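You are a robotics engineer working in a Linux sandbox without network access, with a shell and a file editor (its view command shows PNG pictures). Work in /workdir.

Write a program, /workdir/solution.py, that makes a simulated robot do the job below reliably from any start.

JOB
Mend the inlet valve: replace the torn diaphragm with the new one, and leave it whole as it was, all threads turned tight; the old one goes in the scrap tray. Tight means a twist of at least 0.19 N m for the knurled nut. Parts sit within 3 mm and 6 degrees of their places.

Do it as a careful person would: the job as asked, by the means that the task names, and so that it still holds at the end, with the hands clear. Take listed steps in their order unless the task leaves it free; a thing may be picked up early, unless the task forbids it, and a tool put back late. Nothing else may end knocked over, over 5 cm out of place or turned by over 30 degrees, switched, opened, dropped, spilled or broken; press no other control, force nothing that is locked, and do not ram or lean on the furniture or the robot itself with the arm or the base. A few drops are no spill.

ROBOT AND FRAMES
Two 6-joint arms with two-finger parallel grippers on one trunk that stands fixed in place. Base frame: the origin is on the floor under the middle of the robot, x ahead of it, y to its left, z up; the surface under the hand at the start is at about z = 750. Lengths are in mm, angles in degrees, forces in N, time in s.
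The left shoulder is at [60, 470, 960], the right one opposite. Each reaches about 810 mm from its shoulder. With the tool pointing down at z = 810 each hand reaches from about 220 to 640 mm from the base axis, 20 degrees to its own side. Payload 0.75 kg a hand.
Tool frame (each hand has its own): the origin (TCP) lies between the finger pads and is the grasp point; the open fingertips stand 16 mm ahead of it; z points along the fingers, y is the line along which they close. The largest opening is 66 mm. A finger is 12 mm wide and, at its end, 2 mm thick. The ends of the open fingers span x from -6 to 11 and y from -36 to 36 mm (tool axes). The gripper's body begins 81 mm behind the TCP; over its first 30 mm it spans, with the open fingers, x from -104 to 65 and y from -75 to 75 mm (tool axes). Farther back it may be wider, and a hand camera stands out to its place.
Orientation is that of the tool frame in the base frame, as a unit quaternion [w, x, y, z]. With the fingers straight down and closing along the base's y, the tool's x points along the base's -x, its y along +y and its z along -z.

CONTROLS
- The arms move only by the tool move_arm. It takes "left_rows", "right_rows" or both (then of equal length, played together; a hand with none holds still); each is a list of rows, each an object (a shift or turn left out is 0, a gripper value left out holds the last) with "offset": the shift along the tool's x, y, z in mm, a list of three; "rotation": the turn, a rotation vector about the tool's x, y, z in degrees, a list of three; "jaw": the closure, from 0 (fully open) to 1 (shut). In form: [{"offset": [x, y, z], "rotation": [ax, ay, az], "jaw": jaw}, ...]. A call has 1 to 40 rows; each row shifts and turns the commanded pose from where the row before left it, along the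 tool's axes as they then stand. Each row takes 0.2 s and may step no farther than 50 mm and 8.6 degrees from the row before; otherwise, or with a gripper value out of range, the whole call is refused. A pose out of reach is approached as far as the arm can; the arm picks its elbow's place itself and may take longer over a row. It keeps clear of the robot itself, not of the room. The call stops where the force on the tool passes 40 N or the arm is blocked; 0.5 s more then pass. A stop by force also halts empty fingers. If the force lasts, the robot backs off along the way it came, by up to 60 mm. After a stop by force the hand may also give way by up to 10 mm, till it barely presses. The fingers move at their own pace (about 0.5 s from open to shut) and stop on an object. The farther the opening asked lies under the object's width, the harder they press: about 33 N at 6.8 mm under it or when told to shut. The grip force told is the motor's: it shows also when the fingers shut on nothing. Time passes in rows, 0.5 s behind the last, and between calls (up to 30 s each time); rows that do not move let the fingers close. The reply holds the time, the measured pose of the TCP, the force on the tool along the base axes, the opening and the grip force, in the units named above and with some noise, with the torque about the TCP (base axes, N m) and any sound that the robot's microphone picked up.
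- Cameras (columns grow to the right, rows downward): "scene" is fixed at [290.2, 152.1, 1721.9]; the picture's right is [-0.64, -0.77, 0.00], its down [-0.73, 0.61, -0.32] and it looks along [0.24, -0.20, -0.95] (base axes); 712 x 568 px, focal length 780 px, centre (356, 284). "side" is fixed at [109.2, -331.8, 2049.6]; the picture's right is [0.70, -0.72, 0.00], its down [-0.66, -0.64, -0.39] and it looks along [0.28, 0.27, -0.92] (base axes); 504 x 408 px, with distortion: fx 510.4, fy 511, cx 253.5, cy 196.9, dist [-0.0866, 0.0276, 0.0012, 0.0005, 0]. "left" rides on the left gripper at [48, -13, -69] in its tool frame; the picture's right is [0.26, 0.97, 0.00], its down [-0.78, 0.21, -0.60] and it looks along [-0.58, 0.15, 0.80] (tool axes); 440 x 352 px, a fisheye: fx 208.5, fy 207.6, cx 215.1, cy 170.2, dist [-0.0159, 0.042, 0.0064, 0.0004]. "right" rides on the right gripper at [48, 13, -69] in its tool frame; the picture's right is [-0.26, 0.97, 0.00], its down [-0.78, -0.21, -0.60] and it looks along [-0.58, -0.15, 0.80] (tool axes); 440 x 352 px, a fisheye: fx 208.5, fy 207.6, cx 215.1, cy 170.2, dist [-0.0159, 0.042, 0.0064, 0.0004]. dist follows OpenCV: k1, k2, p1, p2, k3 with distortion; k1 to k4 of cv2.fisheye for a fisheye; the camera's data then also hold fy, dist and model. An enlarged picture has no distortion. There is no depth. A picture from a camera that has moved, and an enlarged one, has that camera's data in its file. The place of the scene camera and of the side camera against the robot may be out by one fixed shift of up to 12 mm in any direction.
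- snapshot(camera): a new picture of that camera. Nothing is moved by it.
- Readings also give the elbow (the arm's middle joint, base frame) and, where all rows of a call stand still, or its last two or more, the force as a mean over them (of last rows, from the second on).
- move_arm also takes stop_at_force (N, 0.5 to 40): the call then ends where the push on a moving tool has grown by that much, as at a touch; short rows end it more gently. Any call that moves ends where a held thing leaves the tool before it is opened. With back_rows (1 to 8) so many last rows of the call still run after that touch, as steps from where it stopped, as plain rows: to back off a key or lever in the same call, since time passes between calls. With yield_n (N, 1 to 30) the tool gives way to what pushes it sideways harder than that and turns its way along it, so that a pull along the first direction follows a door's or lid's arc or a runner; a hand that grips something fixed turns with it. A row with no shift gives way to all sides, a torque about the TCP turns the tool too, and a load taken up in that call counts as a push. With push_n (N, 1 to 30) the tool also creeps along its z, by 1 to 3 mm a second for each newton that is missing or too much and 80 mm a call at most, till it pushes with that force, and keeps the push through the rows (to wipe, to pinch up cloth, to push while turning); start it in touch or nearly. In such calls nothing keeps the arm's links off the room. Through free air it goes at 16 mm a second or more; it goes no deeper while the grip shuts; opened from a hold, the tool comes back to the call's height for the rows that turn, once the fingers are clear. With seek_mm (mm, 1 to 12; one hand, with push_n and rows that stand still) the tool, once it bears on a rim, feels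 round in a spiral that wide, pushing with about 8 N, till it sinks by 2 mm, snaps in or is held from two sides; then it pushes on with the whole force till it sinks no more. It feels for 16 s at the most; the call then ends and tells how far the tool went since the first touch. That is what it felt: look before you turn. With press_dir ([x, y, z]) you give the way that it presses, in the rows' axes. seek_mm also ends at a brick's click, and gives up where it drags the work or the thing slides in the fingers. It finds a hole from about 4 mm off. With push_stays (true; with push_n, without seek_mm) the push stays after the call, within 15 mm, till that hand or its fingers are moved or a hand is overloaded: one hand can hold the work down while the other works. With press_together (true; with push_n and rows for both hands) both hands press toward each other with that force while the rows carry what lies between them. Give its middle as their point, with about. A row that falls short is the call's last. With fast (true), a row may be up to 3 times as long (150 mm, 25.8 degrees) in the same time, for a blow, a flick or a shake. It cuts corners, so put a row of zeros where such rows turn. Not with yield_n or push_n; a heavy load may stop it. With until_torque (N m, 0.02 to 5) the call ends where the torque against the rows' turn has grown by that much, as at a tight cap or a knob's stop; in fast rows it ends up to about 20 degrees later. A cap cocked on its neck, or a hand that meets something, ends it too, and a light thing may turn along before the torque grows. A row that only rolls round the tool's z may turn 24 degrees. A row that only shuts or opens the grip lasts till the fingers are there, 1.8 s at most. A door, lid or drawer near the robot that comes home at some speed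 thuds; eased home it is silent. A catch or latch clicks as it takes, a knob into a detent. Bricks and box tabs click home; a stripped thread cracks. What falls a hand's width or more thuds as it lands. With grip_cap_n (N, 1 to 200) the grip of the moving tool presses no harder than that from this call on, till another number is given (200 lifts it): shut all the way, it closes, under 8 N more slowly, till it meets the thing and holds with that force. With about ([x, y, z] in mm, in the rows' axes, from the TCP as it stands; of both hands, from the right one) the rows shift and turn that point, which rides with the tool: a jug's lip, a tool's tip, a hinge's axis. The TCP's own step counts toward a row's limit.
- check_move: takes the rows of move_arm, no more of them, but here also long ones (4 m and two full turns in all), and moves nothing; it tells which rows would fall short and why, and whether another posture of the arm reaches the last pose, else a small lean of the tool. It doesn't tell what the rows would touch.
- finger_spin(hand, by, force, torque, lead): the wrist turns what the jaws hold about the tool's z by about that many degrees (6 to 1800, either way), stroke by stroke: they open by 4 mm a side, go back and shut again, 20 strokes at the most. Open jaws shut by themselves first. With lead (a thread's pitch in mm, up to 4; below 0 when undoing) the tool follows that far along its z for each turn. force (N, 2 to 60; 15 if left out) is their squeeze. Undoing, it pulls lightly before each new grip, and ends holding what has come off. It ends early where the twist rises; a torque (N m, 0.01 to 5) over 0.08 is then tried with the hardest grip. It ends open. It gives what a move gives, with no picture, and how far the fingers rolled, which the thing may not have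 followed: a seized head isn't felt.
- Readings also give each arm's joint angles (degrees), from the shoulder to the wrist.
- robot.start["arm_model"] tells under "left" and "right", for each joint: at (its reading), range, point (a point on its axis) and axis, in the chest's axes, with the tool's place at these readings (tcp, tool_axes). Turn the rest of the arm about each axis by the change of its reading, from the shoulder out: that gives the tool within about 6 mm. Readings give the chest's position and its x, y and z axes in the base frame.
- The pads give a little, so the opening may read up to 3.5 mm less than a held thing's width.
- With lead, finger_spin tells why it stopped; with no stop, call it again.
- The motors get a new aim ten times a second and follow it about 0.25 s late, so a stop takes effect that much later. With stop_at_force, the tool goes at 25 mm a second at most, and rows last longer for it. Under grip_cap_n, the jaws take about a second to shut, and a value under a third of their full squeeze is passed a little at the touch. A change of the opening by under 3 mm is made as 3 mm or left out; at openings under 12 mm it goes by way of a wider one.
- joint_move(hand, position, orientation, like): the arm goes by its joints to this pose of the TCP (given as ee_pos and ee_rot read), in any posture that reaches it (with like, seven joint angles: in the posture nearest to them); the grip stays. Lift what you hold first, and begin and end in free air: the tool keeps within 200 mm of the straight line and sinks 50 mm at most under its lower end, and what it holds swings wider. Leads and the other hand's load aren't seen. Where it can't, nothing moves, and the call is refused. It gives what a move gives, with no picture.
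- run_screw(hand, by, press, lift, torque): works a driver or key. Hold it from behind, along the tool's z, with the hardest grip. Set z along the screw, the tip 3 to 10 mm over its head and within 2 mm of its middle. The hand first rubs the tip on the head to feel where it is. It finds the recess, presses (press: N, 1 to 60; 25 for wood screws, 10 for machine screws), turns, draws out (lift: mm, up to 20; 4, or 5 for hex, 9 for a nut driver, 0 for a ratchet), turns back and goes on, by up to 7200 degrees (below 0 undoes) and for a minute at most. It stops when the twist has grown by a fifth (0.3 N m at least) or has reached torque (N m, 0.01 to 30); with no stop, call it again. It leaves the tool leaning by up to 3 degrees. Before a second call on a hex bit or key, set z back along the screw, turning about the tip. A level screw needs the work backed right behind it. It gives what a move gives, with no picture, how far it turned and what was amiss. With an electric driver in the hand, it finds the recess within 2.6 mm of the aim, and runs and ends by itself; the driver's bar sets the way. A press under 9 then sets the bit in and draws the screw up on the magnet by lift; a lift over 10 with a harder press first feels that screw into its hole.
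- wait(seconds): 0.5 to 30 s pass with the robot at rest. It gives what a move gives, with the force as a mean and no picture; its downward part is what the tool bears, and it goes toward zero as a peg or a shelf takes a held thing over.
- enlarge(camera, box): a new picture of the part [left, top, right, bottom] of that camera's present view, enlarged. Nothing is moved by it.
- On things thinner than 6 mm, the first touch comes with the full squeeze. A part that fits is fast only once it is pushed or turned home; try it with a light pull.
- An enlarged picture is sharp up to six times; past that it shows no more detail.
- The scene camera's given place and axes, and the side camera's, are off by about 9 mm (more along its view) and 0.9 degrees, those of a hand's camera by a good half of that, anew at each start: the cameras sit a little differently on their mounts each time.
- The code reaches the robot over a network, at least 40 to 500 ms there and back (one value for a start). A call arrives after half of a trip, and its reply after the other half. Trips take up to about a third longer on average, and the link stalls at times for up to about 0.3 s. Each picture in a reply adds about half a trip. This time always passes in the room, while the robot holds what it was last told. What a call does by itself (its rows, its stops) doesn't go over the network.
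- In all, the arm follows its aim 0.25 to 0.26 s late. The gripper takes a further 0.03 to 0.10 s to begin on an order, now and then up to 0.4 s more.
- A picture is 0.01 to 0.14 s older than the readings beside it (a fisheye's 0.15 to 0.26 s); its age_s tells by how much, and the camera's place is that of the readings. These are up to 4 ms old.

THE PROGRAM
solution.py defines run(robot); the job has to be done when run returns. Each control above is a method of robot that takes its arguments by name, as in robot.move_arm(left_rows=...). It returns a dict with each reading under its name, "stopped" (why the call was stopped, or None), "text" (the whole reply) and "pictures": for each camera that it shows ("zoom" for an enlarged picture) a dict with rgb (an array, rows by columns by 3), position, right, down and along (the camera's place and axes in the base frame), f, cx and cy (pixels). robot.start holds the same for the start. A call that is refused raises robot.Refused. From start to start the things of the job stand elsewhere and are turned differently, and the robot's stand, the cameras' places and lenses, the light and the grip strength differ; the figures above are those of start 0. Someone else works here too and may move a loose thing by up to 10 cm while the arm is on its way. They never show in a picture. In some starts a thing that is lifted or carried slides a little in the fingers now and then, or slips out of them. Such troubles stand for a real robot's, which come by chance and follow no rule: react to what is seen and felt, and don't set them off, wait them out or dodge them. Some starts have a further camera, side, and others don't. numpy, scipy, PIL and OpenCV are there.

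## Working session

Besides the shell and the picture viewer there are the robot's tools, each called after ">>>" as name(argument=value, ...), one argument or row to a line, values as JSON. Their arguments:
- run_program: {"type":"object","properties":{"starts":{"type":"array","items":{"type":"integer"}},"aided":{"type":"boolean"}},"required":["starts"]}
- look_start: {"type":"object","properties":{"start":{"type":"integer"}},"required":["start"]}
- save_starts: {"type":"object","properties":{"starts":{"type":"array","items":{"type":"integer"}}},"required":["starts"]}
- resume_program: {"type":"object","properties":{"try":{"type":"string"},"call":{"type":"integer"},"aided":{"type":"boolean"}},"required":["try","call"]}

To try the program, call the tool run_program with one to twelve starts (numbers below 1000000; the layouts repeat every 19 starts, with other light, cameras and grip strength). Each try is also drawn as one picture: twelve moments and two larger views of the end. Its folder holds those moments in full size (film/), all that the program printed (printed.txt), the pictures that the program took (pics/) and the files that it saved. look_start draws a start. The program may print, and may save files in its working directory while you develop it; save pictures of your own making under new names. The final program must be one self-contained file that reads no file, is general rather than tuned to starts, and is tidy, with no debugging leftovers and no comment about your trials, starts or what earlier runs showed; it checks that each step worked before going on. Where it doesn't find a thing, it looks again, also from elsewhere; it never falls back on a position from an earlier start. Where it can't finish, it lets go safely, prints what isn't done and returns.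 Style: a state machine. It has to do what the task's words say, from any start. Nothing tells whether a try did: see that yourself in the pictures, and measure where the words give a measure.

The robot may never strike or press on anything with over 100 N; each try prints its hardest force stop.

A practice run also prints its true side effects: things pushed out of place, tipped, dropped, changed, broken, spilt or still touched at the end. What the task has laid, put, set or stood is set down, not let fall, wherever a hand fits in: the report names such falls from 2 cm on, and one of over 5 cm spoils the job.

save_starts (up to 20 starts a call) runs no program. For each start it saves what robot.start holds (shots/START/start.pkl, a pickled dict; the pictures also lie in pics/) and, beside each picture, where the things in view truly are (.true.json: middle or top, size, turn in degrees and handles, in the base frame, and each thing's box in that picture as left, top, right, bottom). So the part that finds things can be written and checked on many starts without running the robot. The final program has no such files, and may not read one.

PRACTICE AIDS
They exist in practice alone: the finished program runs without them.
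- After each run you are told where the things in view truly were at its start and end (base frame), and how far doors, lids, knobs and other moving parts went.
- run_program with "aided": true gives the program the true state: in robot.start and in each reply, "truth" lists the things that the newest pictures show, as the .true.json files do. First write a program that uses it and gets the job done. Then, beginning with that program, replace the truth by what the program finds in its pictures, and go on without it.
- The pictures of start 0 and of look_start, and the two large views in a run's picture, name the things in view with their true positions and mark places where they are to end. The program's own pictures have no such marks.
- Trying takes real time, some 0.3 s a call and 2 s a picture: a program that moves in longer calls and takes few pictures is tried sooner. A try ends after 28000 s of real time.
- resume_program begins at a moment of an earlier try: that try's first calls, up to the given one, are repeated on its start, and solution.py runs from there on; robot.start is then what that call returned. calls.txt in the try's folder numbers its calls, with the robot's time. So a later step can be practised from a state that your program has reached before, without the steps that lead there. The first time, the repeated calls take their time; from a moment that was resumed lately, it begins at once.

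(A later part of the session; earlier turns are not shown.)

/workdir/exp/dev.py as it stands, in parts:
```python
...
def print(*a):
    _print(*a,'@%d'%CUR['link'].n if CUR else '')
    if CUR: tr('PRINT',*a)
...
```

>>> run_program(
  starts=[194,195,196,197,198,199,200,201,202,203],
  aided=false,
)

```text
start 194: the program ran to its end; ended at 1208 s after 894 calls; force stops 0; side effects: none; picture: runs/081_start194/film.png
truly, at the start (base frame, mm): inlet valve body middle [428.0, -96.0, 816.0], turned -89.0 degrees; new diaphragm middle [411.0, -233.0, 770.0], turned -100.0 degrees; valve bonnet middle [428.0, -96.0, 832.0], turned -89.0 degrees; spacer ring middle [428.0, -96.0, 819.0], turned -89.0 degrees; solenoid coil middle [416.0, -96.0, 839.0], turned -89.0 degrees; yoke plate middle [428.0, -96.0, 857.0], turned -89.0 degrees; coil plug middle [393.0, -97.0, 842.0], turned -89.0 degrees; knurled nut middle [427.0, -58.0, 869.0], turned -89.0 degrees; knurled nut middle [429.0, -134.0, 869.0], turned -89.0 degrees; inlet scrap top [435.0, 186.0, 763.0], turned -100.0 degrees; scrap tray middle [435.0, 186.0, 770.0], turned -100.0 degrees; inlet valve parts board middle [456.0, -36.0, 754.0], turned -100.0 degrees; teal napkin middle [619.0, -506.0, 769.0], its own corners [[691.0, -514.0, 752.0], [665.0, -587.0, 751.0], [624.0, -536.0, 799.0], [642.0, -422.0, 751.0]], 26% lying open
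truly, at the end (base frame, mm): inlet valve body middle [417.0, -92.0, 816.0], turned -80.0 degrees; new diaphragm middle [417.0, -91.0, 800.0], turned 20.0 degrees; valve bonnet middle [417.0, -91.0, 832.0], turned -80.0 degrees; spacer ring middle [417.0, -92.0, 819.0], turned -81.0 degrees; solenoid coil middle [405.0, -94.0, 839.0], turned -80.0 degrees; yoke plate middle [417.0, -92.0, 857.0], turned -80.0 degrees; coil plug middle [382.0, -97.0, 842.0], turned -80.0 degrees; knurled nut middle [411.0, -54.0, 869.0], turned -171.0 degrees; knurled nut middle [424.0, -129.0, 869.0], turned 157.0 degrees; torn diaphragm middle [433.0, 186.0, 774.0], turned -130.0 degrees; inlet scrap top [435.0, 186.0, 763.0], turned -100.0 degrees; scrap tray middle [435.0, 186.0, 770.0], turned -100.0 degrees; teal napkin middle [619.0, -506.0, 769.0], its own corners [[691.0, -514.0, 752.0], [665.0, -587.0, 751.0], [624.0, -536.0, 799.0], [642.0, -422.0, 751.0]], 26% lying open; green shorts middle [702.0, 478.0, 781.0], its own corners (two of the hem, then the upper outer ends) [[743.0, 525.0, 751.0], [636.0, 505.0, 751.0], [624.0, 494.0, 784.0], [699.0, 584.0, 752.0]], the middle of its top edge [622.0, 444.0, 807.0], 22% lying open
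The valve is mended, its nuts took 0.30 and 0.33 N m, and the torn diaphragm lies in the scrap tray.

start 195: the program ran to its end; ended at 1336 s after 864 calls; force stops 0; side effects: none; picture: runs/081_start195/film.png
truly, at the start (base frame, mm): inlet valve body middle [448.0, -82.0, 816.0], turned -87.0 degrees; new diaphragm middle [418.0, -215.0, 770.0], turned -129.0 degrees; valve bonnet middle [448.0, -82.0, 832.0], turned -87.0 degrees; spacer ring middle [448.0, -82.0, 819.0], turned -87.0 degrees; solenoid coil middle [437.0, -83.0, 839.0], turned -87.0 degrees; yoke plate middle [448.0, -82.0, 857.0], turned -87.0 degrees; coil plug middle [413.0, -84.0, 842.0], turned -87.0 degrees; knurled nut middle [446.0, -44.0, 869.0], turned -87.0 degrees; knurled nut middle [450.0, -120.0, 869.0], turned -87.0 degrees; inlet scrap top [435.0, 162.0, 763.0], turned -97.0 degrees; scrap tray middle [435.0, 162.0, 770.0], turned -97.0 degrees; inlet valve parts board middle [470.0, -58.0, 754.0], turned -97.0 degrees
truly, at the end (base frame, mm): inlet valve body middle [444.0, -81.0, 816.0], turned -85.0 degrees; new diaphragm middle [444.0, -81.0, 800.0], turned -20.0 degrees; valve bonnet middle [445.0, -82.0, 832.0], turned -85.0 degrees; spacer ring middle [445.0, -82.0, 819.0], turned -85.0 degrees; solenoid coil middle [434.0, -83.0, 839.0], turned -84.0 degrees; yoke plate middle [445.0, -82.0, 857.0], turned -85.0 degrees; coil plug middle [410.0, -86.0, 842.0], turned -84.0 degrees; knurled nut middle [441.0, -43.0, 869.0], turned 175.0 degrees; knurled nut middle [448.0, -119.0, 869.0], turned 153.0 degrees; torn diaphragm middle [436.0, 163.0, 774.0], turned -68.0 degrees; inlet scrap top [436.0, 162.0, 763.0], turned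 -97.0 degrees; scrap tray middle [436.0, 162.0, 770.0], turned -97.0 degrees; teal napkin middle [620.0, -505.0, 769.0], its own corners [[691.0, -513.0, 752.0], [665.0, -587.0, 751.0], [624.0, -536.0, 799.0], [642.0, -422.0, 751.0]], 26% lying open; green shorts middle [702.0, 479.0, 781.0], its own corners (two of the hem, then the upper outer ends) [[742.0, 525.0, 751.0], [636.0, 506.0, 751.0], [624.0, 494.0, 784.0], [699.0, 584.0, 752.0]], the middle of its top edge [622.0, 444.0, 807.0], 22% lying open
strip: something has slipped out of the right hand
The valve is mended, its nuts took 0.43 and 0.49 N m, and the torn diaphragm lies in the scrap tray.

start 196: the program ran to its end; ended at 1225 s after 853 calls; force stops 0; side effects: none; picture: runs/081_start196/film.png
truly, at the start (base frame, mm): inlet valve body middle [491.0, -140.0, 816.0], turned -83.0 degrees; new diaphragm middle [421.0, -267.0, 770.0], turned -145.0 degrees; valve bonnet middle [491.0, -140.0, 832.0], turned -83.0 degrees; spacer ring middle [491.0, -140.0, 819.0], turned -83.0 degrees; solenoid coil middle [480.0, -141.0, 839.0], turned -83.0 degrees; yoke plate middle [491.0, -140.0, 857.0], turned -83.0 degrees; coil plug middle [456.0, -144.0, 842.0], turned -83.0 degrees; knurled nut middle [486.0, -102.0, 869.0], turned -83.0 degrees; knurled nut middle [496.0, -178.0, 869.0], turned -83.0 degrees; inlet scrap top [463.0, 113.0, 763.0], turned -96.0 degrees; scrap tray middle [463.0, 113.0, 770.0], turned -96.0 degrees; inlet valve parts board middle [498.0, -108.0, 754.0], turned -96.0 degrees
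truly, at the end (base frame, mm): inlet valve body middle [486.0, -140.0, 816.0], turned -81.0 degrees; new diaphragm middle [486.0, -140.0, 800.0], turned -3.0 degrees; valve bonnet middle [486.0, -140.0, 832.0], turned -81.0 degrees; spacer ring middle [486.0, -140.0, 819.0], turned -81.0 degrees; solenoid coil middle [475.0, -141.0, 839.0], turned -81.0 degrees; yoke plate middle [486.0, -139.0, 857.0], turned -81.0 degrees; coil plug middle [452.0, -144.0, 842.0], turned -81.0 degrees; knurled nut middle [480.0, -103.0, 869.0], turned -179.0 degrees; knurled nut middle [492.0, -178.0, 869.0], turned 135.0 degrees; torn diaphragm middle [462.0, 113.0, 774.0], turned -126.0 degrees; inlet scrap top [463.0, 113.0, 763.0], turned -96.0 degrees; teal napkin middle [619.0, -556.0, 769.0], its own corners [[691.0, -564.0, 752.0], [665.0, -637.0, 751.0], [624.0, -586.0, 799.0], [642.0, -472.0, 751.0]], 26% lying open; scrap tray middle [463.0, 113.0, 770.0], turned -96.0 degrees; inlet valve parts board middle [499.0, -107.0, 754.0], turned -96.0 degrees; green shorts middle [702.0, 428.0, 781.0], its own corners (two of the hem, then the upper outer ends) [[743.0, 475.0, 751.0], [636.0, 455.0, 751.0], [624.0, 444.0, 784.0], [699.0, 534.0, 752.0]], the middle of its top edge [622.0, 394.0, 807.0], 22% lying open
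The valve is mended, its nuts took 0.31 and 0.38 N m, and the torn diaphragm lies in the scrap tray.

start 197: the program ran to its end; ended at 1629 s after 1000 calls; force stops 0; side effects: none; picture: runs/081_start197/film.png
truly, at the start (base frame, mm): inlet valve body middle [457.0, 55.0, 816.0], turned -91.0 degrees; new diaphragm middle [411.0, -187.0, 770.0], turned 10.0 degrees; valve bonnet middle [457.0, 55.0, 832.0], turned -91.0 degrees; spacer ring middle [457.0, 55.0, 819.0], turned -91.0 degrees; solenoid coil middle [446.0, 56.0, 839.0], turned -91.0 degrees; yoke plate middle [457.0, 55.0, 857.0], turned -91.0 degrees; coil plug middle [422.0, 56.0, 842.0], turned -91.0 degrees; knurled nut middle [458.0, 93.0, 869.0], turned -91.0 degrees; knurled nut middle [457.0, 17.0, 869.0], turned -91.0 degrees; inlet scrap top [423.0, 244.0, 763.0], turned -93.0 degrees; scrap tray middle [423.0, 244.0, 770.0], turned -93.0 degrees; inlet valve parts board middle [470.0, 25.0, 754.0], turned -93.0 degrees
truly, at the end (base frame, mm): inlet valve body middle [453.0, 58.0, 816.0], turned -88.0 degrees; new diaphragm middle [453.0, 59.0, 800.0], turned -2.0 degrees; valve bonnet middle [453.0, 58.0, 832.0], turned -88.0 degrees; spacer ring middle [454.0, 58.0, 819.0], turned -88.0 degrees; solenoid coil middle [442.0, 58.0, 839.0], turned -88.0 degrees; yoke plate middle [453.0, 58.0, 857.0], turned -89.0 degrees; coil plug middle [418.0, 57.0, 842.0], turned -88.0 degrees; knurled nut middle [452.0, 96.0, 869.0], turned 177.0 degrees; knurled nut middle [454.0, 20.0, 869.0], turned 153.0 degrees; torn diaphragm middle [425.0, 244.0, 774.0], turned -4.0 degrees; inlet scrap top [423.0, 244.0, 763.0], turned -93.0 degrees; scrap tray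 middle [423.0, 244.0, 770.0], turned -93.0 degrees; teal napkin middle [620.0, -455.0, 769.0], its own corners [[691.0, -463.0, 752.0], [665.0, -537.0, 751.0], [624.0, -486.0, 799.0], [642.0, -372.0, 751.0]], 26% lying open; green shorts middle [702.0, 529.0, 781.0], its own corners (two of the hem, then the upper outer ends) [[742.0, 575.0, 751.0], [636.0, 556.0, 751.0], [624.0, 544.0, 784.0], [699.0, 634.0, 752.0]], the middle of its top edge [622.0, 494.0, 807.0], 22% lying open
The valve is mended, its nuts took 0.41 and 0.42 N m, and the torn diaphragm lies in the scrap tray.

start 198: the program ran to its end; ended at 1402 s after 1007 calls; force stops 0; side effects: none; picture: runs/081_start198/film.png
truly, at the start (base frame, mm): inlet valve body middle [567.0, -200.0, 816.0], turned -128.0 degrees; new diaphragm middle [435.0, -279.0, 767.0], turned -160.0 degrees; valve bonnet middle [567.0, -200.0, 832.0], turned -128.0 degrees; spacer ring middle [567.0, -200.0, 819.0], turned -128.0 degrees; solenoid coil middle [558.0, -193.0, 839.0], turned -128.0 degrees; yoke plate middle [567.0, -200.0, 857.0], turned -128.0 degrees; coil plug middle [539.0, -178.0, 842.0], turned -128.0 degrees; knurled nut middle [590.0, -170.0, 869.0], turned -128.0 degrees; knurled nut middle [544.0, -230.0, 869.0], turned -128.0 degrees; inlet scrap top [500.0, 85.0, 763.0], turned -90.0 degrees; scrap tray middle [500.0, 85.0, 770.0], turned -90.0 degrees; inlet valve parts board middle [560.0, -130.0, 754.0], turned -90.0 degrees
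truly, at the end (base frame, mm): inlet valve body middle [565.0, -203.0, 816.0], turned -129.0 degrees; new diaphragm middle [565.0, -203.0, 800.0], turned -120.0 degrees; valve bonnet middle [564.0, -202.0, 832.0], turned -129.0 degrees; spacer ring middle [564.0, -202.0, 819.0], turned -129.0 degrees; solenoid coil middle [556.0, -195.0, 839.0], turned -129.0 degrees; yoke plate middle [564.0, -203.0, 857.0], turned -129.0 degrees; coil plug middle [538.0, -180.0, 842.0], turned -129.0 degrees; knurled nut middle [589.0, -173.0, 869.0], turned 128.0 degrees; knurled nut middle [541.0, -232.0, 869.0], turned 108.0 degrees; torn diaphragm middle [498.0, 86.0, 774.0], turned -89.0 degrees; inlet scrap top [500.0, 85.0, 763.0], turned -90.0 degrees
scrap_old: the torn diaphragm is not where it was
The valve is mended, its nuts took 0.39 and 0.41 N m, and the torn diaphragm lies in the scrap tray.

start 199: the program ran to its end; ended at 1347 s after 953 calls; force stops 0; side effects: none; picture: runs/081_start199/film.png
truly, at the start (base frame, mm): inlet valve body middle [469.0, 47.0, 816.0], turned -75.0 degrees; new diaphragm middle [482.0, -121.0, 770.0], turned -99.0 degrees; valve bonnet middle [469.0, 47.0, 832.0], turned -75.0 degrees; spacer ring middle [469.0, 47.0, 819.0], turned -75.0 degrees; solenoid coil middle [458.0, 44.0, 839.0], turned -75.0 degrees; yoke plate middle [469.0, 47.0, 857.0], turned -75.0 degrees; coil plug middle [435.0, 38.0, 842.0], turned -75.0 degrees; knurled nut middle [459.0, 84.0, 869.0], turned -75.0 degrees; knurled nut middle [479.0, 11.0, 869.0], turned -75.0 degrees; inlet scrap top [459.0, 272.0, 763.0], turned -96.0 degrees; scrap tray middle [459.0, 272.0, 770.0], turned -96.0 degrees; inlet valve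 parts board middle [498.0, 52.0, 754.0], turned -96.0 degrees; inlet valve leaflet middle [793.0, 183.0, 883.0], turned -86.0 degrees
truly, at the end (base frame, mm): inlet valve body middle [464.0, 50.0, 816.0], turned -74.0 degrees; new diaphragm middle [464.0, 50.0, 800.0], turned -97.0 degrees; valve bonnet middle [465.0, 51.0, 832.0], turned -74.0 degrees; spacer ring middle [465.0, 51.0, 819.0], turned -74.0 degrees; solenoid coil middle [454.0, 48.0, 839.0], turned -75.0 degrees; yoke plate middle [465.0, 51.0, 857.0], turned -74.0 degrees; coil plug middle [431.0, 42.0, 842.0], turned -75.0 degrees; knurled nut middle [454.0, 87.0, 869.0], turned -146.0 degrees; knurled nut middle [474.0, 14.0, 869.0], turned 147.0 degrees; torn diaphragm middle [459.0, 274.0, 774.0], turned -5.0 degrees; inlet scrap top [459.0, 272.0, 763.0], turned -96.0 degrees; scrap tray middle [459.0, 272.0, 770.0], turned -96.0 degrees; teal napkin middle [620.0, -405.0, 769.0], its own corners [[691.0, -413.0, 752.0], [665.0, -487.0, 751.0], [624.0, -436.0, 799.0], [642.0, -322.0, 751.0]], 26% lying open
The valve is mended, its nuts took 0.32 and 0.44 N m, and the torn diaphragm lies in the scrap tray.

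start 200: the program ran to its end; ended at 1473 s after 935 calls; force stops 0; side effects: none; picture: runs/081_start200/film.png
truly, at the start (base frame, mm): inlet valve body middle [438.0, -17.0, 816.0], turned -96.0 degrees; new diaphragm middle [453.0, -206.0, 770.0], turned 138.0 degrees; valve bonnet middle [438.0, -17.0, 832.0], turned -96.0 degrees; spacer ring middle [438.0, -17.0, 819.0], turned -96.0 degrees; solenoid coil middle [427.0, -16.0, 839.0], turned -96.0 degrees; yoke plate middle [438.0, -17.0, 857.0], turned -96.0 degrees; coil plug middle [404.0, -13.0, 842.0], turned -96.0 degrees; knurled nut middle [442.0, 21.0, 869.0], turned -96.0 degrees; knurled nut middle [434.0, -55.0, 869.0], turned -96.0 degrees; inlet scrap top [417.0, 146.0, 763.0], turned -92.0 degrees; scrap tray middle [417.0, 146.0, 770.0], turned -92.0 degrees; inlet valve parts board middle [471.0, -71.0, 754.0], turned -92.0 degrees; inlet valve leaflet middle [786.0, 96.0, 883.0], turned -101.0 degrees
truly, at the end (base frame, mm): inlet valve body middle [435.0, -18.0, 816.0], turned -98.0 degrees; new diaphragm middle [436.0, -18.0, 800.0], turned -156.0 degrees; valve bonnet middle [436.0, -18.0, 832.0], turned -98.0 degrees; spacer ring middle [435.0, -19.0, 819.0], turned -98.0 degrees; solenoid coil middle [424.0, -17.0, 839.0], turned -97.0 degrees; yoke plate middle [436.0, -18.0, 857.0], turned -98.0 degrees; coil plug middle [401.0, -14.0, 842.0], turned -97.0 degrees; knurled nut middle [440.0, 20.0, 869.0], turned 152.0 degrees; knurled nut middle [430.0, -55.0, 869.0], turned 146.0 degrees; torn diaphragm middle [419.0, 146.0, 774.0], turned -123.0 degrees; inlet scrap top [417.0, 145.0, 763.0], turned -92.0 degrees; teal napkin middle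 [620.0, -505.0, 769.0], its own corners [[691.0, -513.0, 752.0], [665.0, -587.0, 751.0], [624.0, -536.0, 799.0], [642.0, -422.0, 751.0]], 26% lying open; scrap tray middle [417.0, 145.0, 770.0], turned -92.0 degrees; green shorts middle [702.0, 479.0, 781.0], its own corners (two of the hem, then the upper outer ends) [[742.0, 525.0, 751.0], [636.0, 506.0, 751.0], [624.0, 494.0, 784.0], [699.0, 584.0, 752.0]], the middle of its top edge [622.0, 444.0, 807.0], 22% lying open
The valve is mended, its nuts took 0.32 and 0.35 N m, and the torn diaphragm lies in the scrap tray.

start 201: the program ran to its end; ended at 1569 s after 1018 calls; force stops 0; side effects: none; picture: runs/081_start201/film.png
truly, at the start (base frame, mm): inlet valve body middle [476.0, 47.0, 816.0], turned -102.0 degrees; new diaphragm middle [421.0, -160.0, 770.0], turned -118.0 degrees; valve bonnet middle [476.0, 47.0, 832.0], turned -102.0 degrees; spacer ring middle [476.0, 47.0, 819.0], turned -102.0 degrees; solenoid coil middle [465.0, 49.0, 839.0], turned -102.0 degrees; yoke plate middle [476.0, 47.0, 857.0], turned -102.0 degrees; coil plug middle [442.0, 54.0, 842.0], turned -102.0 degrees; knurled nut middle [484.0, 84.0, 869.0], turned -102.0 degrees; knurled nut middle [469.0, 10.0, 869.0], turned -102.0 degrees; inlet scrap top [428.0, 200.0, 763.0], turned -87.0 degrees; inlet valve parts board middle [500.0, -11.0, 754.0], turned -87.0 degrees; scrap tray middle [428.0, 200.0, 770.0], turned -87.0 degrees
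truly, at the end (base frame, mm): inlet valve body middle [474.0, 50.0, 816.0], turned -99.0 degrees; new diaphragm middle [474.0, 50.0, 800.0], turned -143.0 degrees; valve bonnet middle [474.0, 49.0, 832.0], turned -99.0 degrees; spacer ring middle [475.0, 49.0, 819.0], turned -99.0 degrees; solenoid coil middle [463.0, 51.0, 839.0], turned -99.0 degrees; yoke plate middle [475.0, 50.0, 857.0], turned -99.0 degrees; coil plug middle [440.0, 55.0, 842.0], turned -99.0 degrees; knurled nut middle [480.0, 87.0, 869.0], turned 176.0 degrees; knurled nut middle [468.0, 12.0, 869.0], turned 155.0 degrees; torn diaphragm middle [428.0, 206.0, 774.0], turned 2.0 degrees; inlet scrap top [429.0, 207.0, 763.0], turned -88.0 degrees; scrap tray middle [429.0, 207.0, 770.0], turned -88.0 degrees; teal napkin middle [620.0, -455.0, 769.0], its own corners [[691.0, -463.0, 752.0], [665.0, -537.0, 751.0], [624.0, -486.0, 799.0], [642.0, -372.0, 751.0]], 26% lying open; green shorts middle [702.0, 529.0, 781.0], its own corners (two of the hem, then the upper outer ends) [[742.0, 575.0, 751.0], [636.0, 556.0, 751.0], [624.0, 544.0, 784.0], [699.0, 634.0, 752.0]], the middle of its top edge [622.0, 494.0, 807.0], 22% lying open
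run_nuts_down: the valve is not where it was
The valve is mended, its nuts took 0.40 and 0.36 N m, and the torn diaphragm lies in the scrap tray.

start 202: the program ran to its end; ended at 1360 s after 993 calls; force stops 0; side effects: none; picture: runs/081_start202/film.png
truly, at the start (base frame, mm): inlet valve body middle [479.0, -56.0, 816.0], turned -72.0 degrees; new diaphragm middle [500.0, -266.0, 770.0], turned 40.0 degrees; valve bonnet middle [479.0, -56.0, 832.0], turned -72.0 degrees; spacer ring middle [479.0, -56.0, 819.0], turned -72.0 degrees; solenoid coil middle [468.0, -60.0, 839.0], turned -72.0 degrees; yoke plate middle [479.0, -56.0, 857.0], turned -72.0 degrees; coil plug middle [445.0, -67.0, 842.0], turned -72.0 degrees; knurled nut middle [467.0, -20.0, 869.0], turned -72.0 degrees; knurled nut middle [490.0, -93.0, 869.0], turned -72.0 degrees; inlet scrap top [401.0, 183.0, 763.0], turned -83.0 degrees; scrap tray middle [401.0, 183.0, 770.0], turned -83.0 degrees; inlet valve parts board middle [487.0, -23.0, 754.0], turned -83.0 degrees
truly, at the end (base frame, mm): inlet valve body middle [476.0, -60.0, 816.0], turned -76.0 degrees; new diaphragm middle [476.0, -60.0, 800.0], turned 126.0 degrees; valve bonnet middle [477.0, -59.0, 832.0], turned -76.0 degrees; spacer ring middle [477.0, -59.0, 819.0], turned -76.0 degrees; solenoid coil middle [465.0, -62.0, 839.0], turned -75.0 degrees; yoke plate middle [476.0, -59.0, 857.0], turned -76.0 degrees; coil plug middle [443.0, -68.0, 842.0], turned -75.0 degrees; knurled nut middle [467.0, -23.0, 869.0], turned 178.0 degrees; knurled nut middle [486.0, -97.0, 869.0], turned 168.0 degrees; torn diaphragm middle [400.0, 183.0, 774.0], turned -83.0 degrees; inlet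 scrap top [401.0, 183.0, 763.0], turned -83.0 degrees; scrap tray middle [401.0, 183.0, 770.0], turned -83.0 degrees; teal napkin middle [619.0, -506.0, 769.0], its own corners [[691.0, -514.0, 752.0], [665.0, -587.0, 751.0], [624.0, -536.0, 799.0], [642.0, -422.0, 751.0]], 26% lying open; green shorts middle [702.0, 478.0, 781.0], its own corners (two of the hem, then the upper outer ends) [[743.0, 525.0, 751.0], [636.0, 505.0, 751.0], [624.0, 494.0, 784.0], [699.0, 584.0, 752.0]], the middle of its top edge [622.0, 444.0, 807.0], 22% lying open
build_up: the yoke is not where it was
The valve is mended, its nuts took 0.34 and 0.27 N m, and the torn diaphragm lies in the scrap tray.

start 203: the program ran to its end; ended at 1453 s after 974 calls; force stops 0; side effects: none; picture: runs/081_start203/film.png
truly, at the start (base frame, mm): inlet valve body middle [492.0, -106.0, 816.0], turned -116.0 degrees; new diaphragm middle [487.0, -376.0, 770.0], turned 169.0 degrees; valve bonnet middle [492.0, -106.0, 832.0], turned -116.0 degrees; spacer ring middle [492.0, -106.0, 819.0], turned -116.0 degrees; solenoid coil middle [481.0, -101.0, 839.0], turned -116.0 degrees; yoke plate middle [492.0, -106.0, 857.0], turned -116.0 degrees; coil plug middle [460.0, -90.0, 842.0], turned -116.0 degrees; knurled nut middle [508.0, -72.0, 869.0], turned -116.0 degrees; knurled nut middle [475.0, -140.0, 869.0], turned -116.0 degrees; inlet scrap top [448.0, 85.0, 763.0], turned -90.0 degrees; scrap tray middle [448.0, 85.0, 770.0], turned -90.0 degrees; inlet valve parts board middle [507.0, -130.0, 754.0], turned -90.0 degrees
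truly, at the end (base frame, mm): inlet valve body middle [487.0, -107.0, 816.0], turned -118.0 degrees; new diaphragm middle [488.0, -107.0, 800.0], turned -140.0 degrees; valve bonnet middle [488.0, -108.0, 832.0], turned -118.0 degrees; spacer ring middle [489.0, -107.0, 819.0], turned -118.0 degrees; solenoid coil middle [478.0, -103.0, 839.0], turned -118.0 degrees; yoke plate middle [488.0, -108.0, 857.0], turned -118.0 degrees; coil plug middle [457.0, -92.0, 842.0], turned -118.0 degrees; knurled nut middle [505.0, -74.0, 869.0], turned 160.0 degrees; knurled nut middle [470.0, -141.0, 869.0], turned 100.0 degrees; torn diaphragm middle [448.0, 85.0, 774.0], turned -121.0 degrees; inlet scrap top [448.0, 85.0, 763.0], turned -90.0 degrees; teal napkin middle [619.0, -606.0, 769.0], its own corners [[691.0, -614.0, 752.0], [665.0, -687.0, 751.0], [624.0, -636.0, 799.0], [642.0, -522.0, 751.0]], 26% lying open; inlet valve parts board middle [507.0, -130.0, 754.0], turned -90.0 degrees; green shorts middle [702.0, 378.0, 781.0], its own corners (two of the hem, then the upper outer ends) [[743.0, 425.0, 751.0], [636.0, 405.0, 751.0], [624.0, 394.0, 784.0], [699.0, 484.0, 752.0]], the middle of its top edge [622.0, 344.0, 807.0], 22% lying open; scrap tray middle [448.0, 85.0, 770.0], turned -90.0 degrees
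The valve is mended, its nuts took 0.36 and 0.36 N m, and the torn diaphragm lies in the scrap tray.
```

View /workdir/runs/081_start195/film.png

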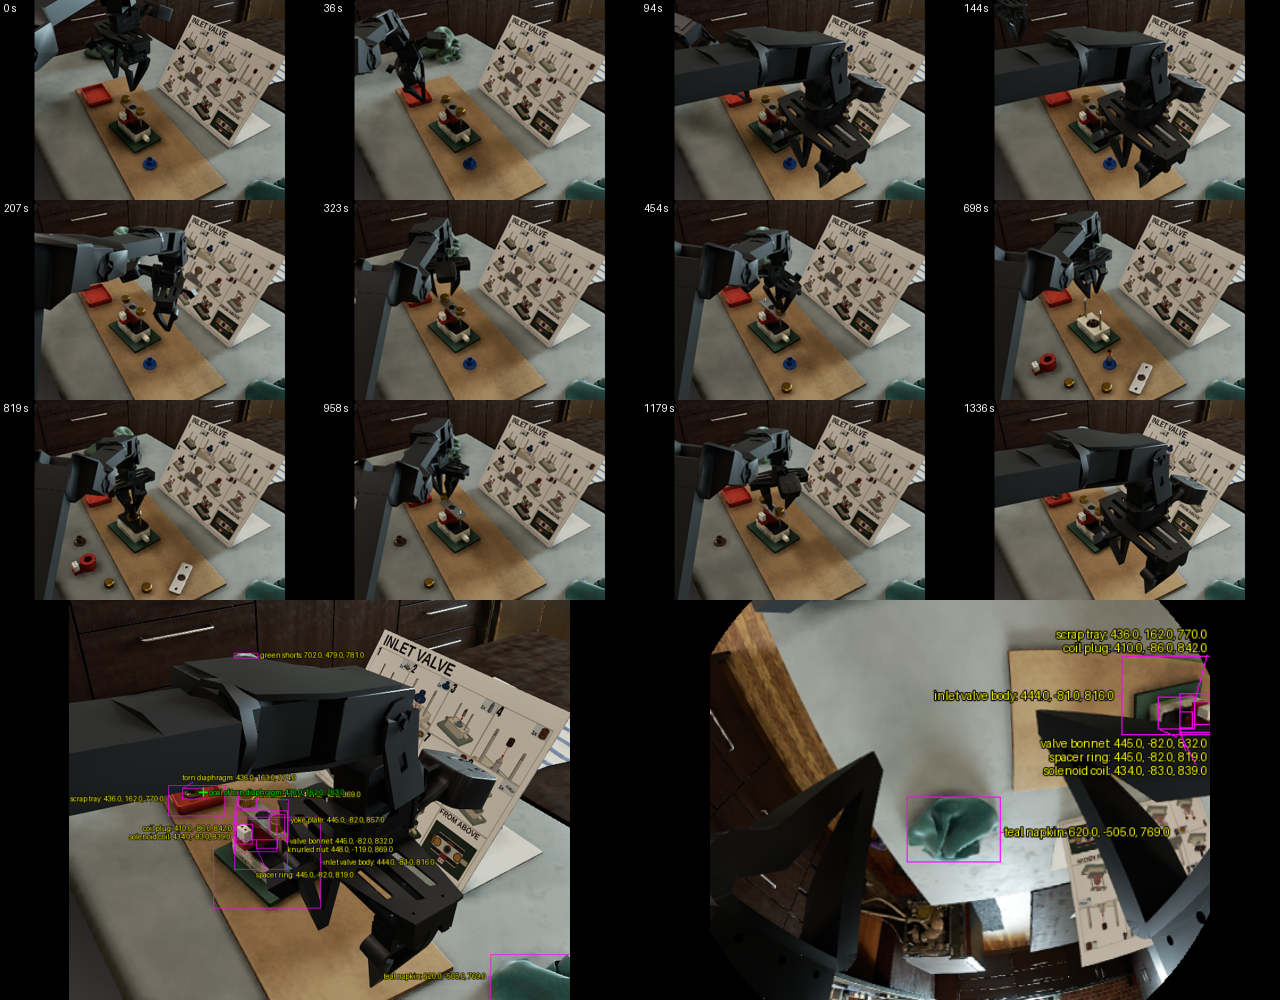

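View /workdir/runs/081_start201/film.png

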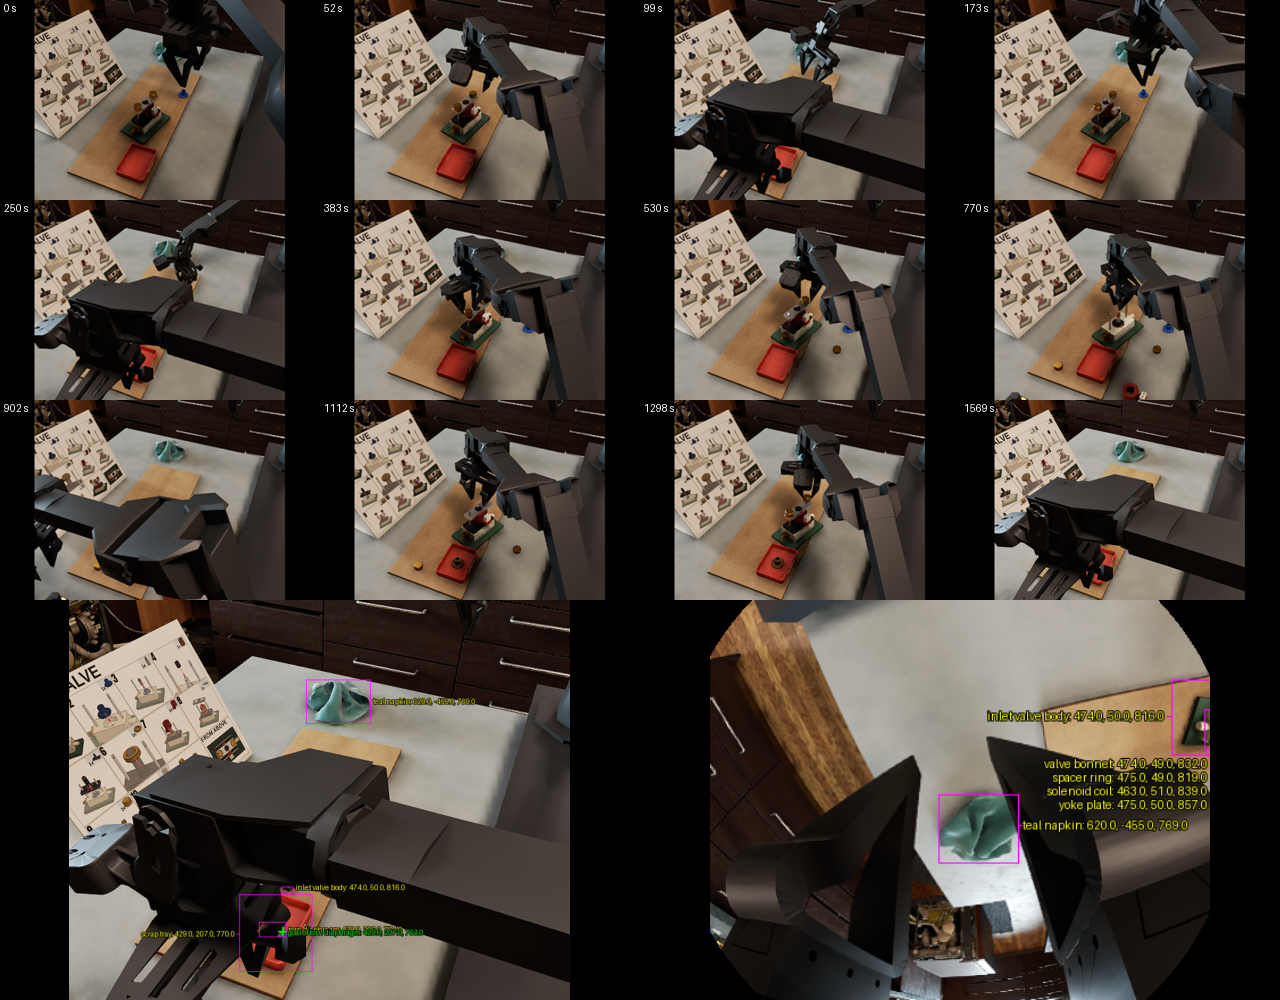

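```bash
cd /workdir && cmp solution.py final_081.py && echo same; ls runs/081_start195 runs/081_start195/film; cat runs/081_start195/printed.txt; head -5 runs/081_start195/calls.txt; grep -n -i "left the\|leaves\|slip\|thud\|stopped" runs/081_start195/calls.txt | head; for s in 194 195 196 197 198 199 200 201 202 203; do echo $s $(grep -c -i "thud\|crack" runs/081_start$s/calls.txt); done; cat exp/pics.py
```

```text
same
runs/081_start195:
calls.txt
film
film.png
pics
printed.txt
solution.py

runs/081_start195/film:
00_0s.png
01_36s.png
02_94s.png
03_144s.png
04_207s.png
05_323s.png
06_454s.png
07_698s.png
08_819s.png
09_958s.png
10_1179s.png
11_1336s.png
strip: something has slipped out of the right hand
The valve is mended, its nuts took 0.43 and 0.49 N m, and the torn diaphragm lies in the scrap tray.
1 0.9 s joint_move
2 3.7 s move_arm
3 4.6 s joint_move
4 8.4 s move_arm
5 8.9 s snapshot
194 0
195 0
196 0
197 0
198 0
199 0
200 0
201 0
202 0
203 0
import sys,glob,cv2,numpy as np
run,scale,cols=sys.argv[1],float(sys.argv[2]),int(sys.argv[3]); ims=[]
for n in sys.argv[4:]:
    f=glob.glob(f'/workdir/runs/{run}/pics/{int(n):03d}_*.png')[0]; im=cv2.resize(cv2.imread(f),None,fx=scale,fy=scale,interpolation=cv2.INTER_AREA); cv2.putText(im,n,(3,14),0,.5,(0,255,0),1); ims.append(im)
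h=max(i.shape[0] for i in ims); w=max(i.shape[1] for i in ims); o=np.zeros((-(-len(ims)//cols)*h,cols*w,3),np.uint8)
for k,i in enumerate(ims): o[k//cols*h:k//cols*h+i.shape[0],k%cols*w:k%cols*w+i.shape[1]]=i
cv2.imwrite('/tmp/o.png',o)
```

```bash
cd /workdir && ls runs/081_start195/pics | head -5; ls runs/081_start195/pics | wc -l; python3 - <<'EOF'
import glob,re,cv2,numpy as np
n=0; sel=[]
for l in open('/workdir/runs/081_start195/calls.txt'):
    p=l.split()
    if p[3] in('snapshot','enlarge'):
        n+=1
        if 470<float(p[1])<640: sel.append((n,p[0],p[1],p[3]))
print(sel, n)
ims=[]
for s in range(194,204):
    fs=sorted(glob.glob(f'/workdir/runs/081_start{s}/pics/*.png'),key=lambda f:int(f.split('/')[-1].split('_')[0]))
    print(s,[f.split('/')[-1] for f in fs[-6:]])
EOF
```

```text
000_left.json
000_left.png
000_right.json
000_right.png
000_scene.json
346
[(61, '274', '473.6', 'enlarge'), (62, '279', '483.1', 'enlarge'), (63, '286', '491.6', 'enlarge'), (64, '291', '498.9', 'enlarge'), (65, '293', '500.8', 'enlarge'), (66, '298', '509.6', 'enlarge'), (67, '309', '527.6', 'snapshot'), (68, '310', '528.3', 'enlarge'), (69, '313', '532.2', 'snapshot'), (70, '316', '537.7', 'snapshot'), (71, '319', '545.8', 'snapshot'), (72, '322', '551.4', 'snapshot'), (73, '323', '552.1', 'enlarge'), (74, '326', '557.7', 'enlarge'), (75, '329', '566.0', 'enlarge'), (76, '333', '575.4', 'enlarge'), (77, '335', '577.4', 'enlarge'), (78, '341', '587.3', 'enlarge'), (79, '346', '594.8', 'enlarge'), (80, '353', '603.4', 'enlarge'), (81, '358', '610.9', 'enlarge'), (82, '360', '612.6', 'enlarge'), (83, '365', '622.8', 'enlarge'), (84, '370', '631.2', 'enlarge'), (85, '377', '639.6', 'enlarge')] 169
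194 ['923_zoom.png', '930_zoom.png', '934_zoom.png', '936_zoom.png', '944_zoom.png', '951_zoom.png']
195 ['892_zoom.png', '901_zoom.png', '906_zoom.png', '908_zoom.png', '915_zoom.png', '921_zoom.png']
196 ['882_zoom.png', '890_zoom.png', '894_zoom.png', '896_zoom.png', '903_zoom.png', '910_zoom.png']
197 ['1022_zoom.png', '1035_zoom.png', '1037_zoom.png', '1039_zoom.png', '1057_zoom.png', '1062_zoom.png']
198 ['1027_zoom.png', '1034_zoom.png', '1036_zoom.png', '1038_zoom.png', '1060_zoom.png', '1064_zoom.png']
199 ['966_zoom.png', '981_zoom.png', '983_zoom.png', '985_zoom.png', '1006_zoom.png', '1010_zoom.png']
200 ['953_zoom.png', '960_zoom.png', '962_zoom.png', '964_zoom.png', '989_zoom.png', '994_zoom.png']
201 ['1035_zoom.png', '1048_zoom.png', '1050_zoom.png', '1052_zoom.png', '1073_zoom.png', '1077_zoom.png']
202 ['1016_zoom.png', '1023_zoom.png', '1025_zoom.png', '1027_zoom.png', '1048_zoom.png', '1052_zoom.png']
203 ['998_zoom.png', '1005_zoom.png', '1008_zoom.png', '1010_zoom.png', '1029_zoom.png', '1033_zoom.png']
```

```bash
cd /workdir && N=$(ls runs/081_start195/pics/*.png | xargs -n1 basename | cut -d_ -f1 | awk '$1+0>=295 && $1+0<=365' | tr '\n' ' '); echo $N; python3 - $N <<'EOF'
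import sys,glob,cv2,numpy as np
def sheet(items,cols,out,w=300,h=240):
    o=np.zeros((-(-len(items)//cols)*h,cols*w,3),np.uint8)
    for k,(f,t) in enumerate(items):
        im=cv2.imread(f); s=min(w/im.shape[1],h/im.shape[0]); im=cv2.resize(im,(int(im.shape[1]*s),int(im.shape[0]*s)),interpolation=cv2.INTER_AREA)
        cv2.putText(im,t,(3,14),0,.5,(0,255,0),1); o[k//cols*h:k//cols*h+im.shape[0],k%cols*w:k%cols*w+im.shape[1]]=im
    cv2.imwrite(out,o)
sheet([(glob.glob(f'runs/081_start195/pics/{n}_*.png')[0],n) for n in sys.argv[1:]],5,'/tmp/o.png')
it=[]
for s in range(194,204):
    fs=sorted(glob.glob(f'runs/081_start{s}/pics/*.png'),key=lambda f:int(f.split('/')[-1].split('_')[0]))
    it+=[(f,str(s)) for f in fs[-2:]]
sheet(it,4,'/tmp/o2.png',320,250)
EOF
```

```text
297 307 313 319 326 331 333 339 350 351 354 358 361 364 365
```

View /tmp/o.png

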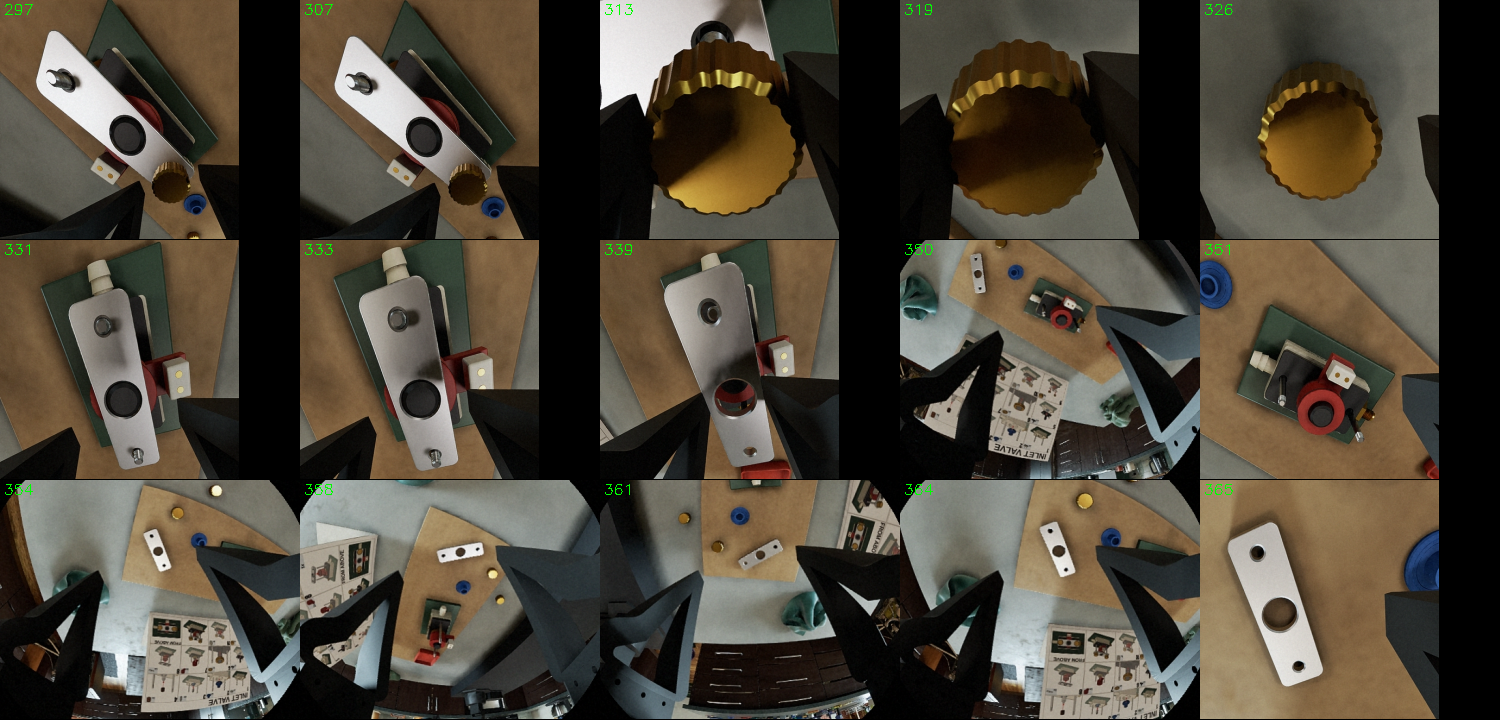

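View /tmp/o2.png

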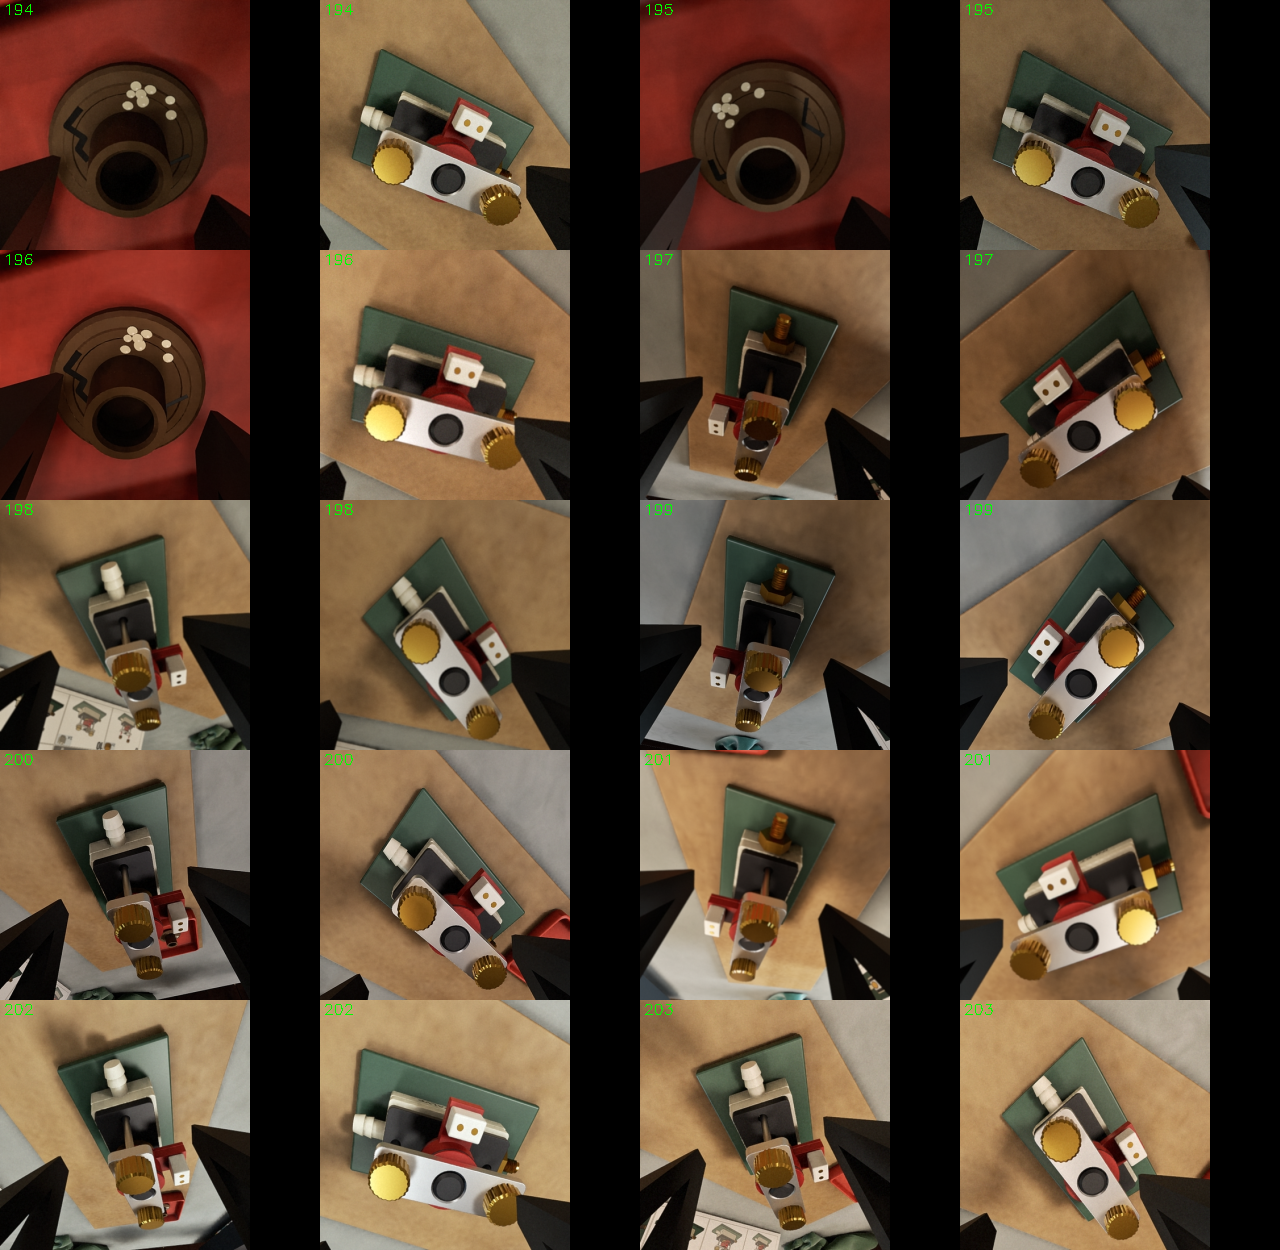

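```bash
cd /workdir && cmp solution.py runs/081_start203/solution.py && echo "same as tested"; grep -n "^import\|^from\|^def run" solution.py; grep -n -i "truth\|open(\|pickle\|imwrite\|imread\|debug\|trial\|aided\|TODO\|sleep" solution.py; grep -n "print(" solution.py; tail -40 solution.py
```

```text
same as tested
7:import copy
8:import itertools
9:import time
11:import cv2
12:import numpy as np
13:from scipy.spatial.transform import Rotation
2690:def run(robot):
589:        time.sleep(PICTURE_AGE)
599:        time.sleep(PICTURE_AGE)
1507:    def misfit(trial):
1508:        gaps = outside(trial, BOARD_HALF, PLACES[rim])
1536:    def is_open(self, place):
1556:        return [patch.mean(0) for patch in patches if len(patch) > 5 and self.is_open(patch.mean(0))]
2581:                if len(places) < most and self.ground.is_open(place) and all(apart(place, other) > 30 for other in places):
2644:                print(f'The {part.name} shows nowhere; it will be felt for where it came from.')
2652:            print(f'{self.state}: {trouble}')
2671:            print('Not done: ' + '; '.join(lacks) + '.')
2674:            print(f'The valve is mended, its nuts took {twists} N m, and the torn diaphragm lies in the scrap tray.')
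2687:                print(f'Not done: the {hand.arm.name} hand is not clear: {trouble}')
                self.interrupted, self.state = self.state, 'recover'
            self.failures[self.interrupted] = self.failures.get(self.interrupted, 0) + 1
            if self.failures[self.interrupted] > TRIES:
                self.leave()
                self.state = CARRY_ON.get(self.interrupted, 'done')

    def report(self):
        bench = self.bench
        lacks = [f'the {part.name} is not fitted' for part in bench.stack if part not in self.fitted]
        if len(self.twists) < len(bench.nuts):
            lacks.append('the nuts are not tightened')
        if bench.old.host is not bench.tray:
            lacks.append('the torn diaphragm is not in the scrap tray')
        lacks += [f'{state} was given up' for state, count in self.failures.items() if count > TRIES]
        if lacks:
            print('Not done: ' + '; '.join(lacks) + '.')
        else:
            twists = ' and '.join(f'{twist:.2f}' for twist in self.twists.values())
            print(f'The valve is mended, its nuts took {twists} N m, and the torn diaphragm lies in the scrap tray.')

    def leave(self):
        """Set down what is still held, and take both hands clear."""
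        for hand in sorted(self.hands, key=lambda hand: hand is not self.active):
            try:
                part = self.bench.held_by(hand.arm)
                if part and hand.holds(part):
                    hand.set_down(part, self.ground.reserve(part, [hand.arm], [self.survey.valve]))
                elif hand.arm.tool[2, 3] < hand.cruising_height() - 20:
                    self.withdraw(hand)
                hand.park()
            except self.setbacks as trouble:
                print(f'Not done: the {hand.arm.name} hand is not clear: {trouble}')


def run(robot):
    job = Job(robot)
    while job.state != 'done':
        job.step()
    job.leave()
    job.report()
```

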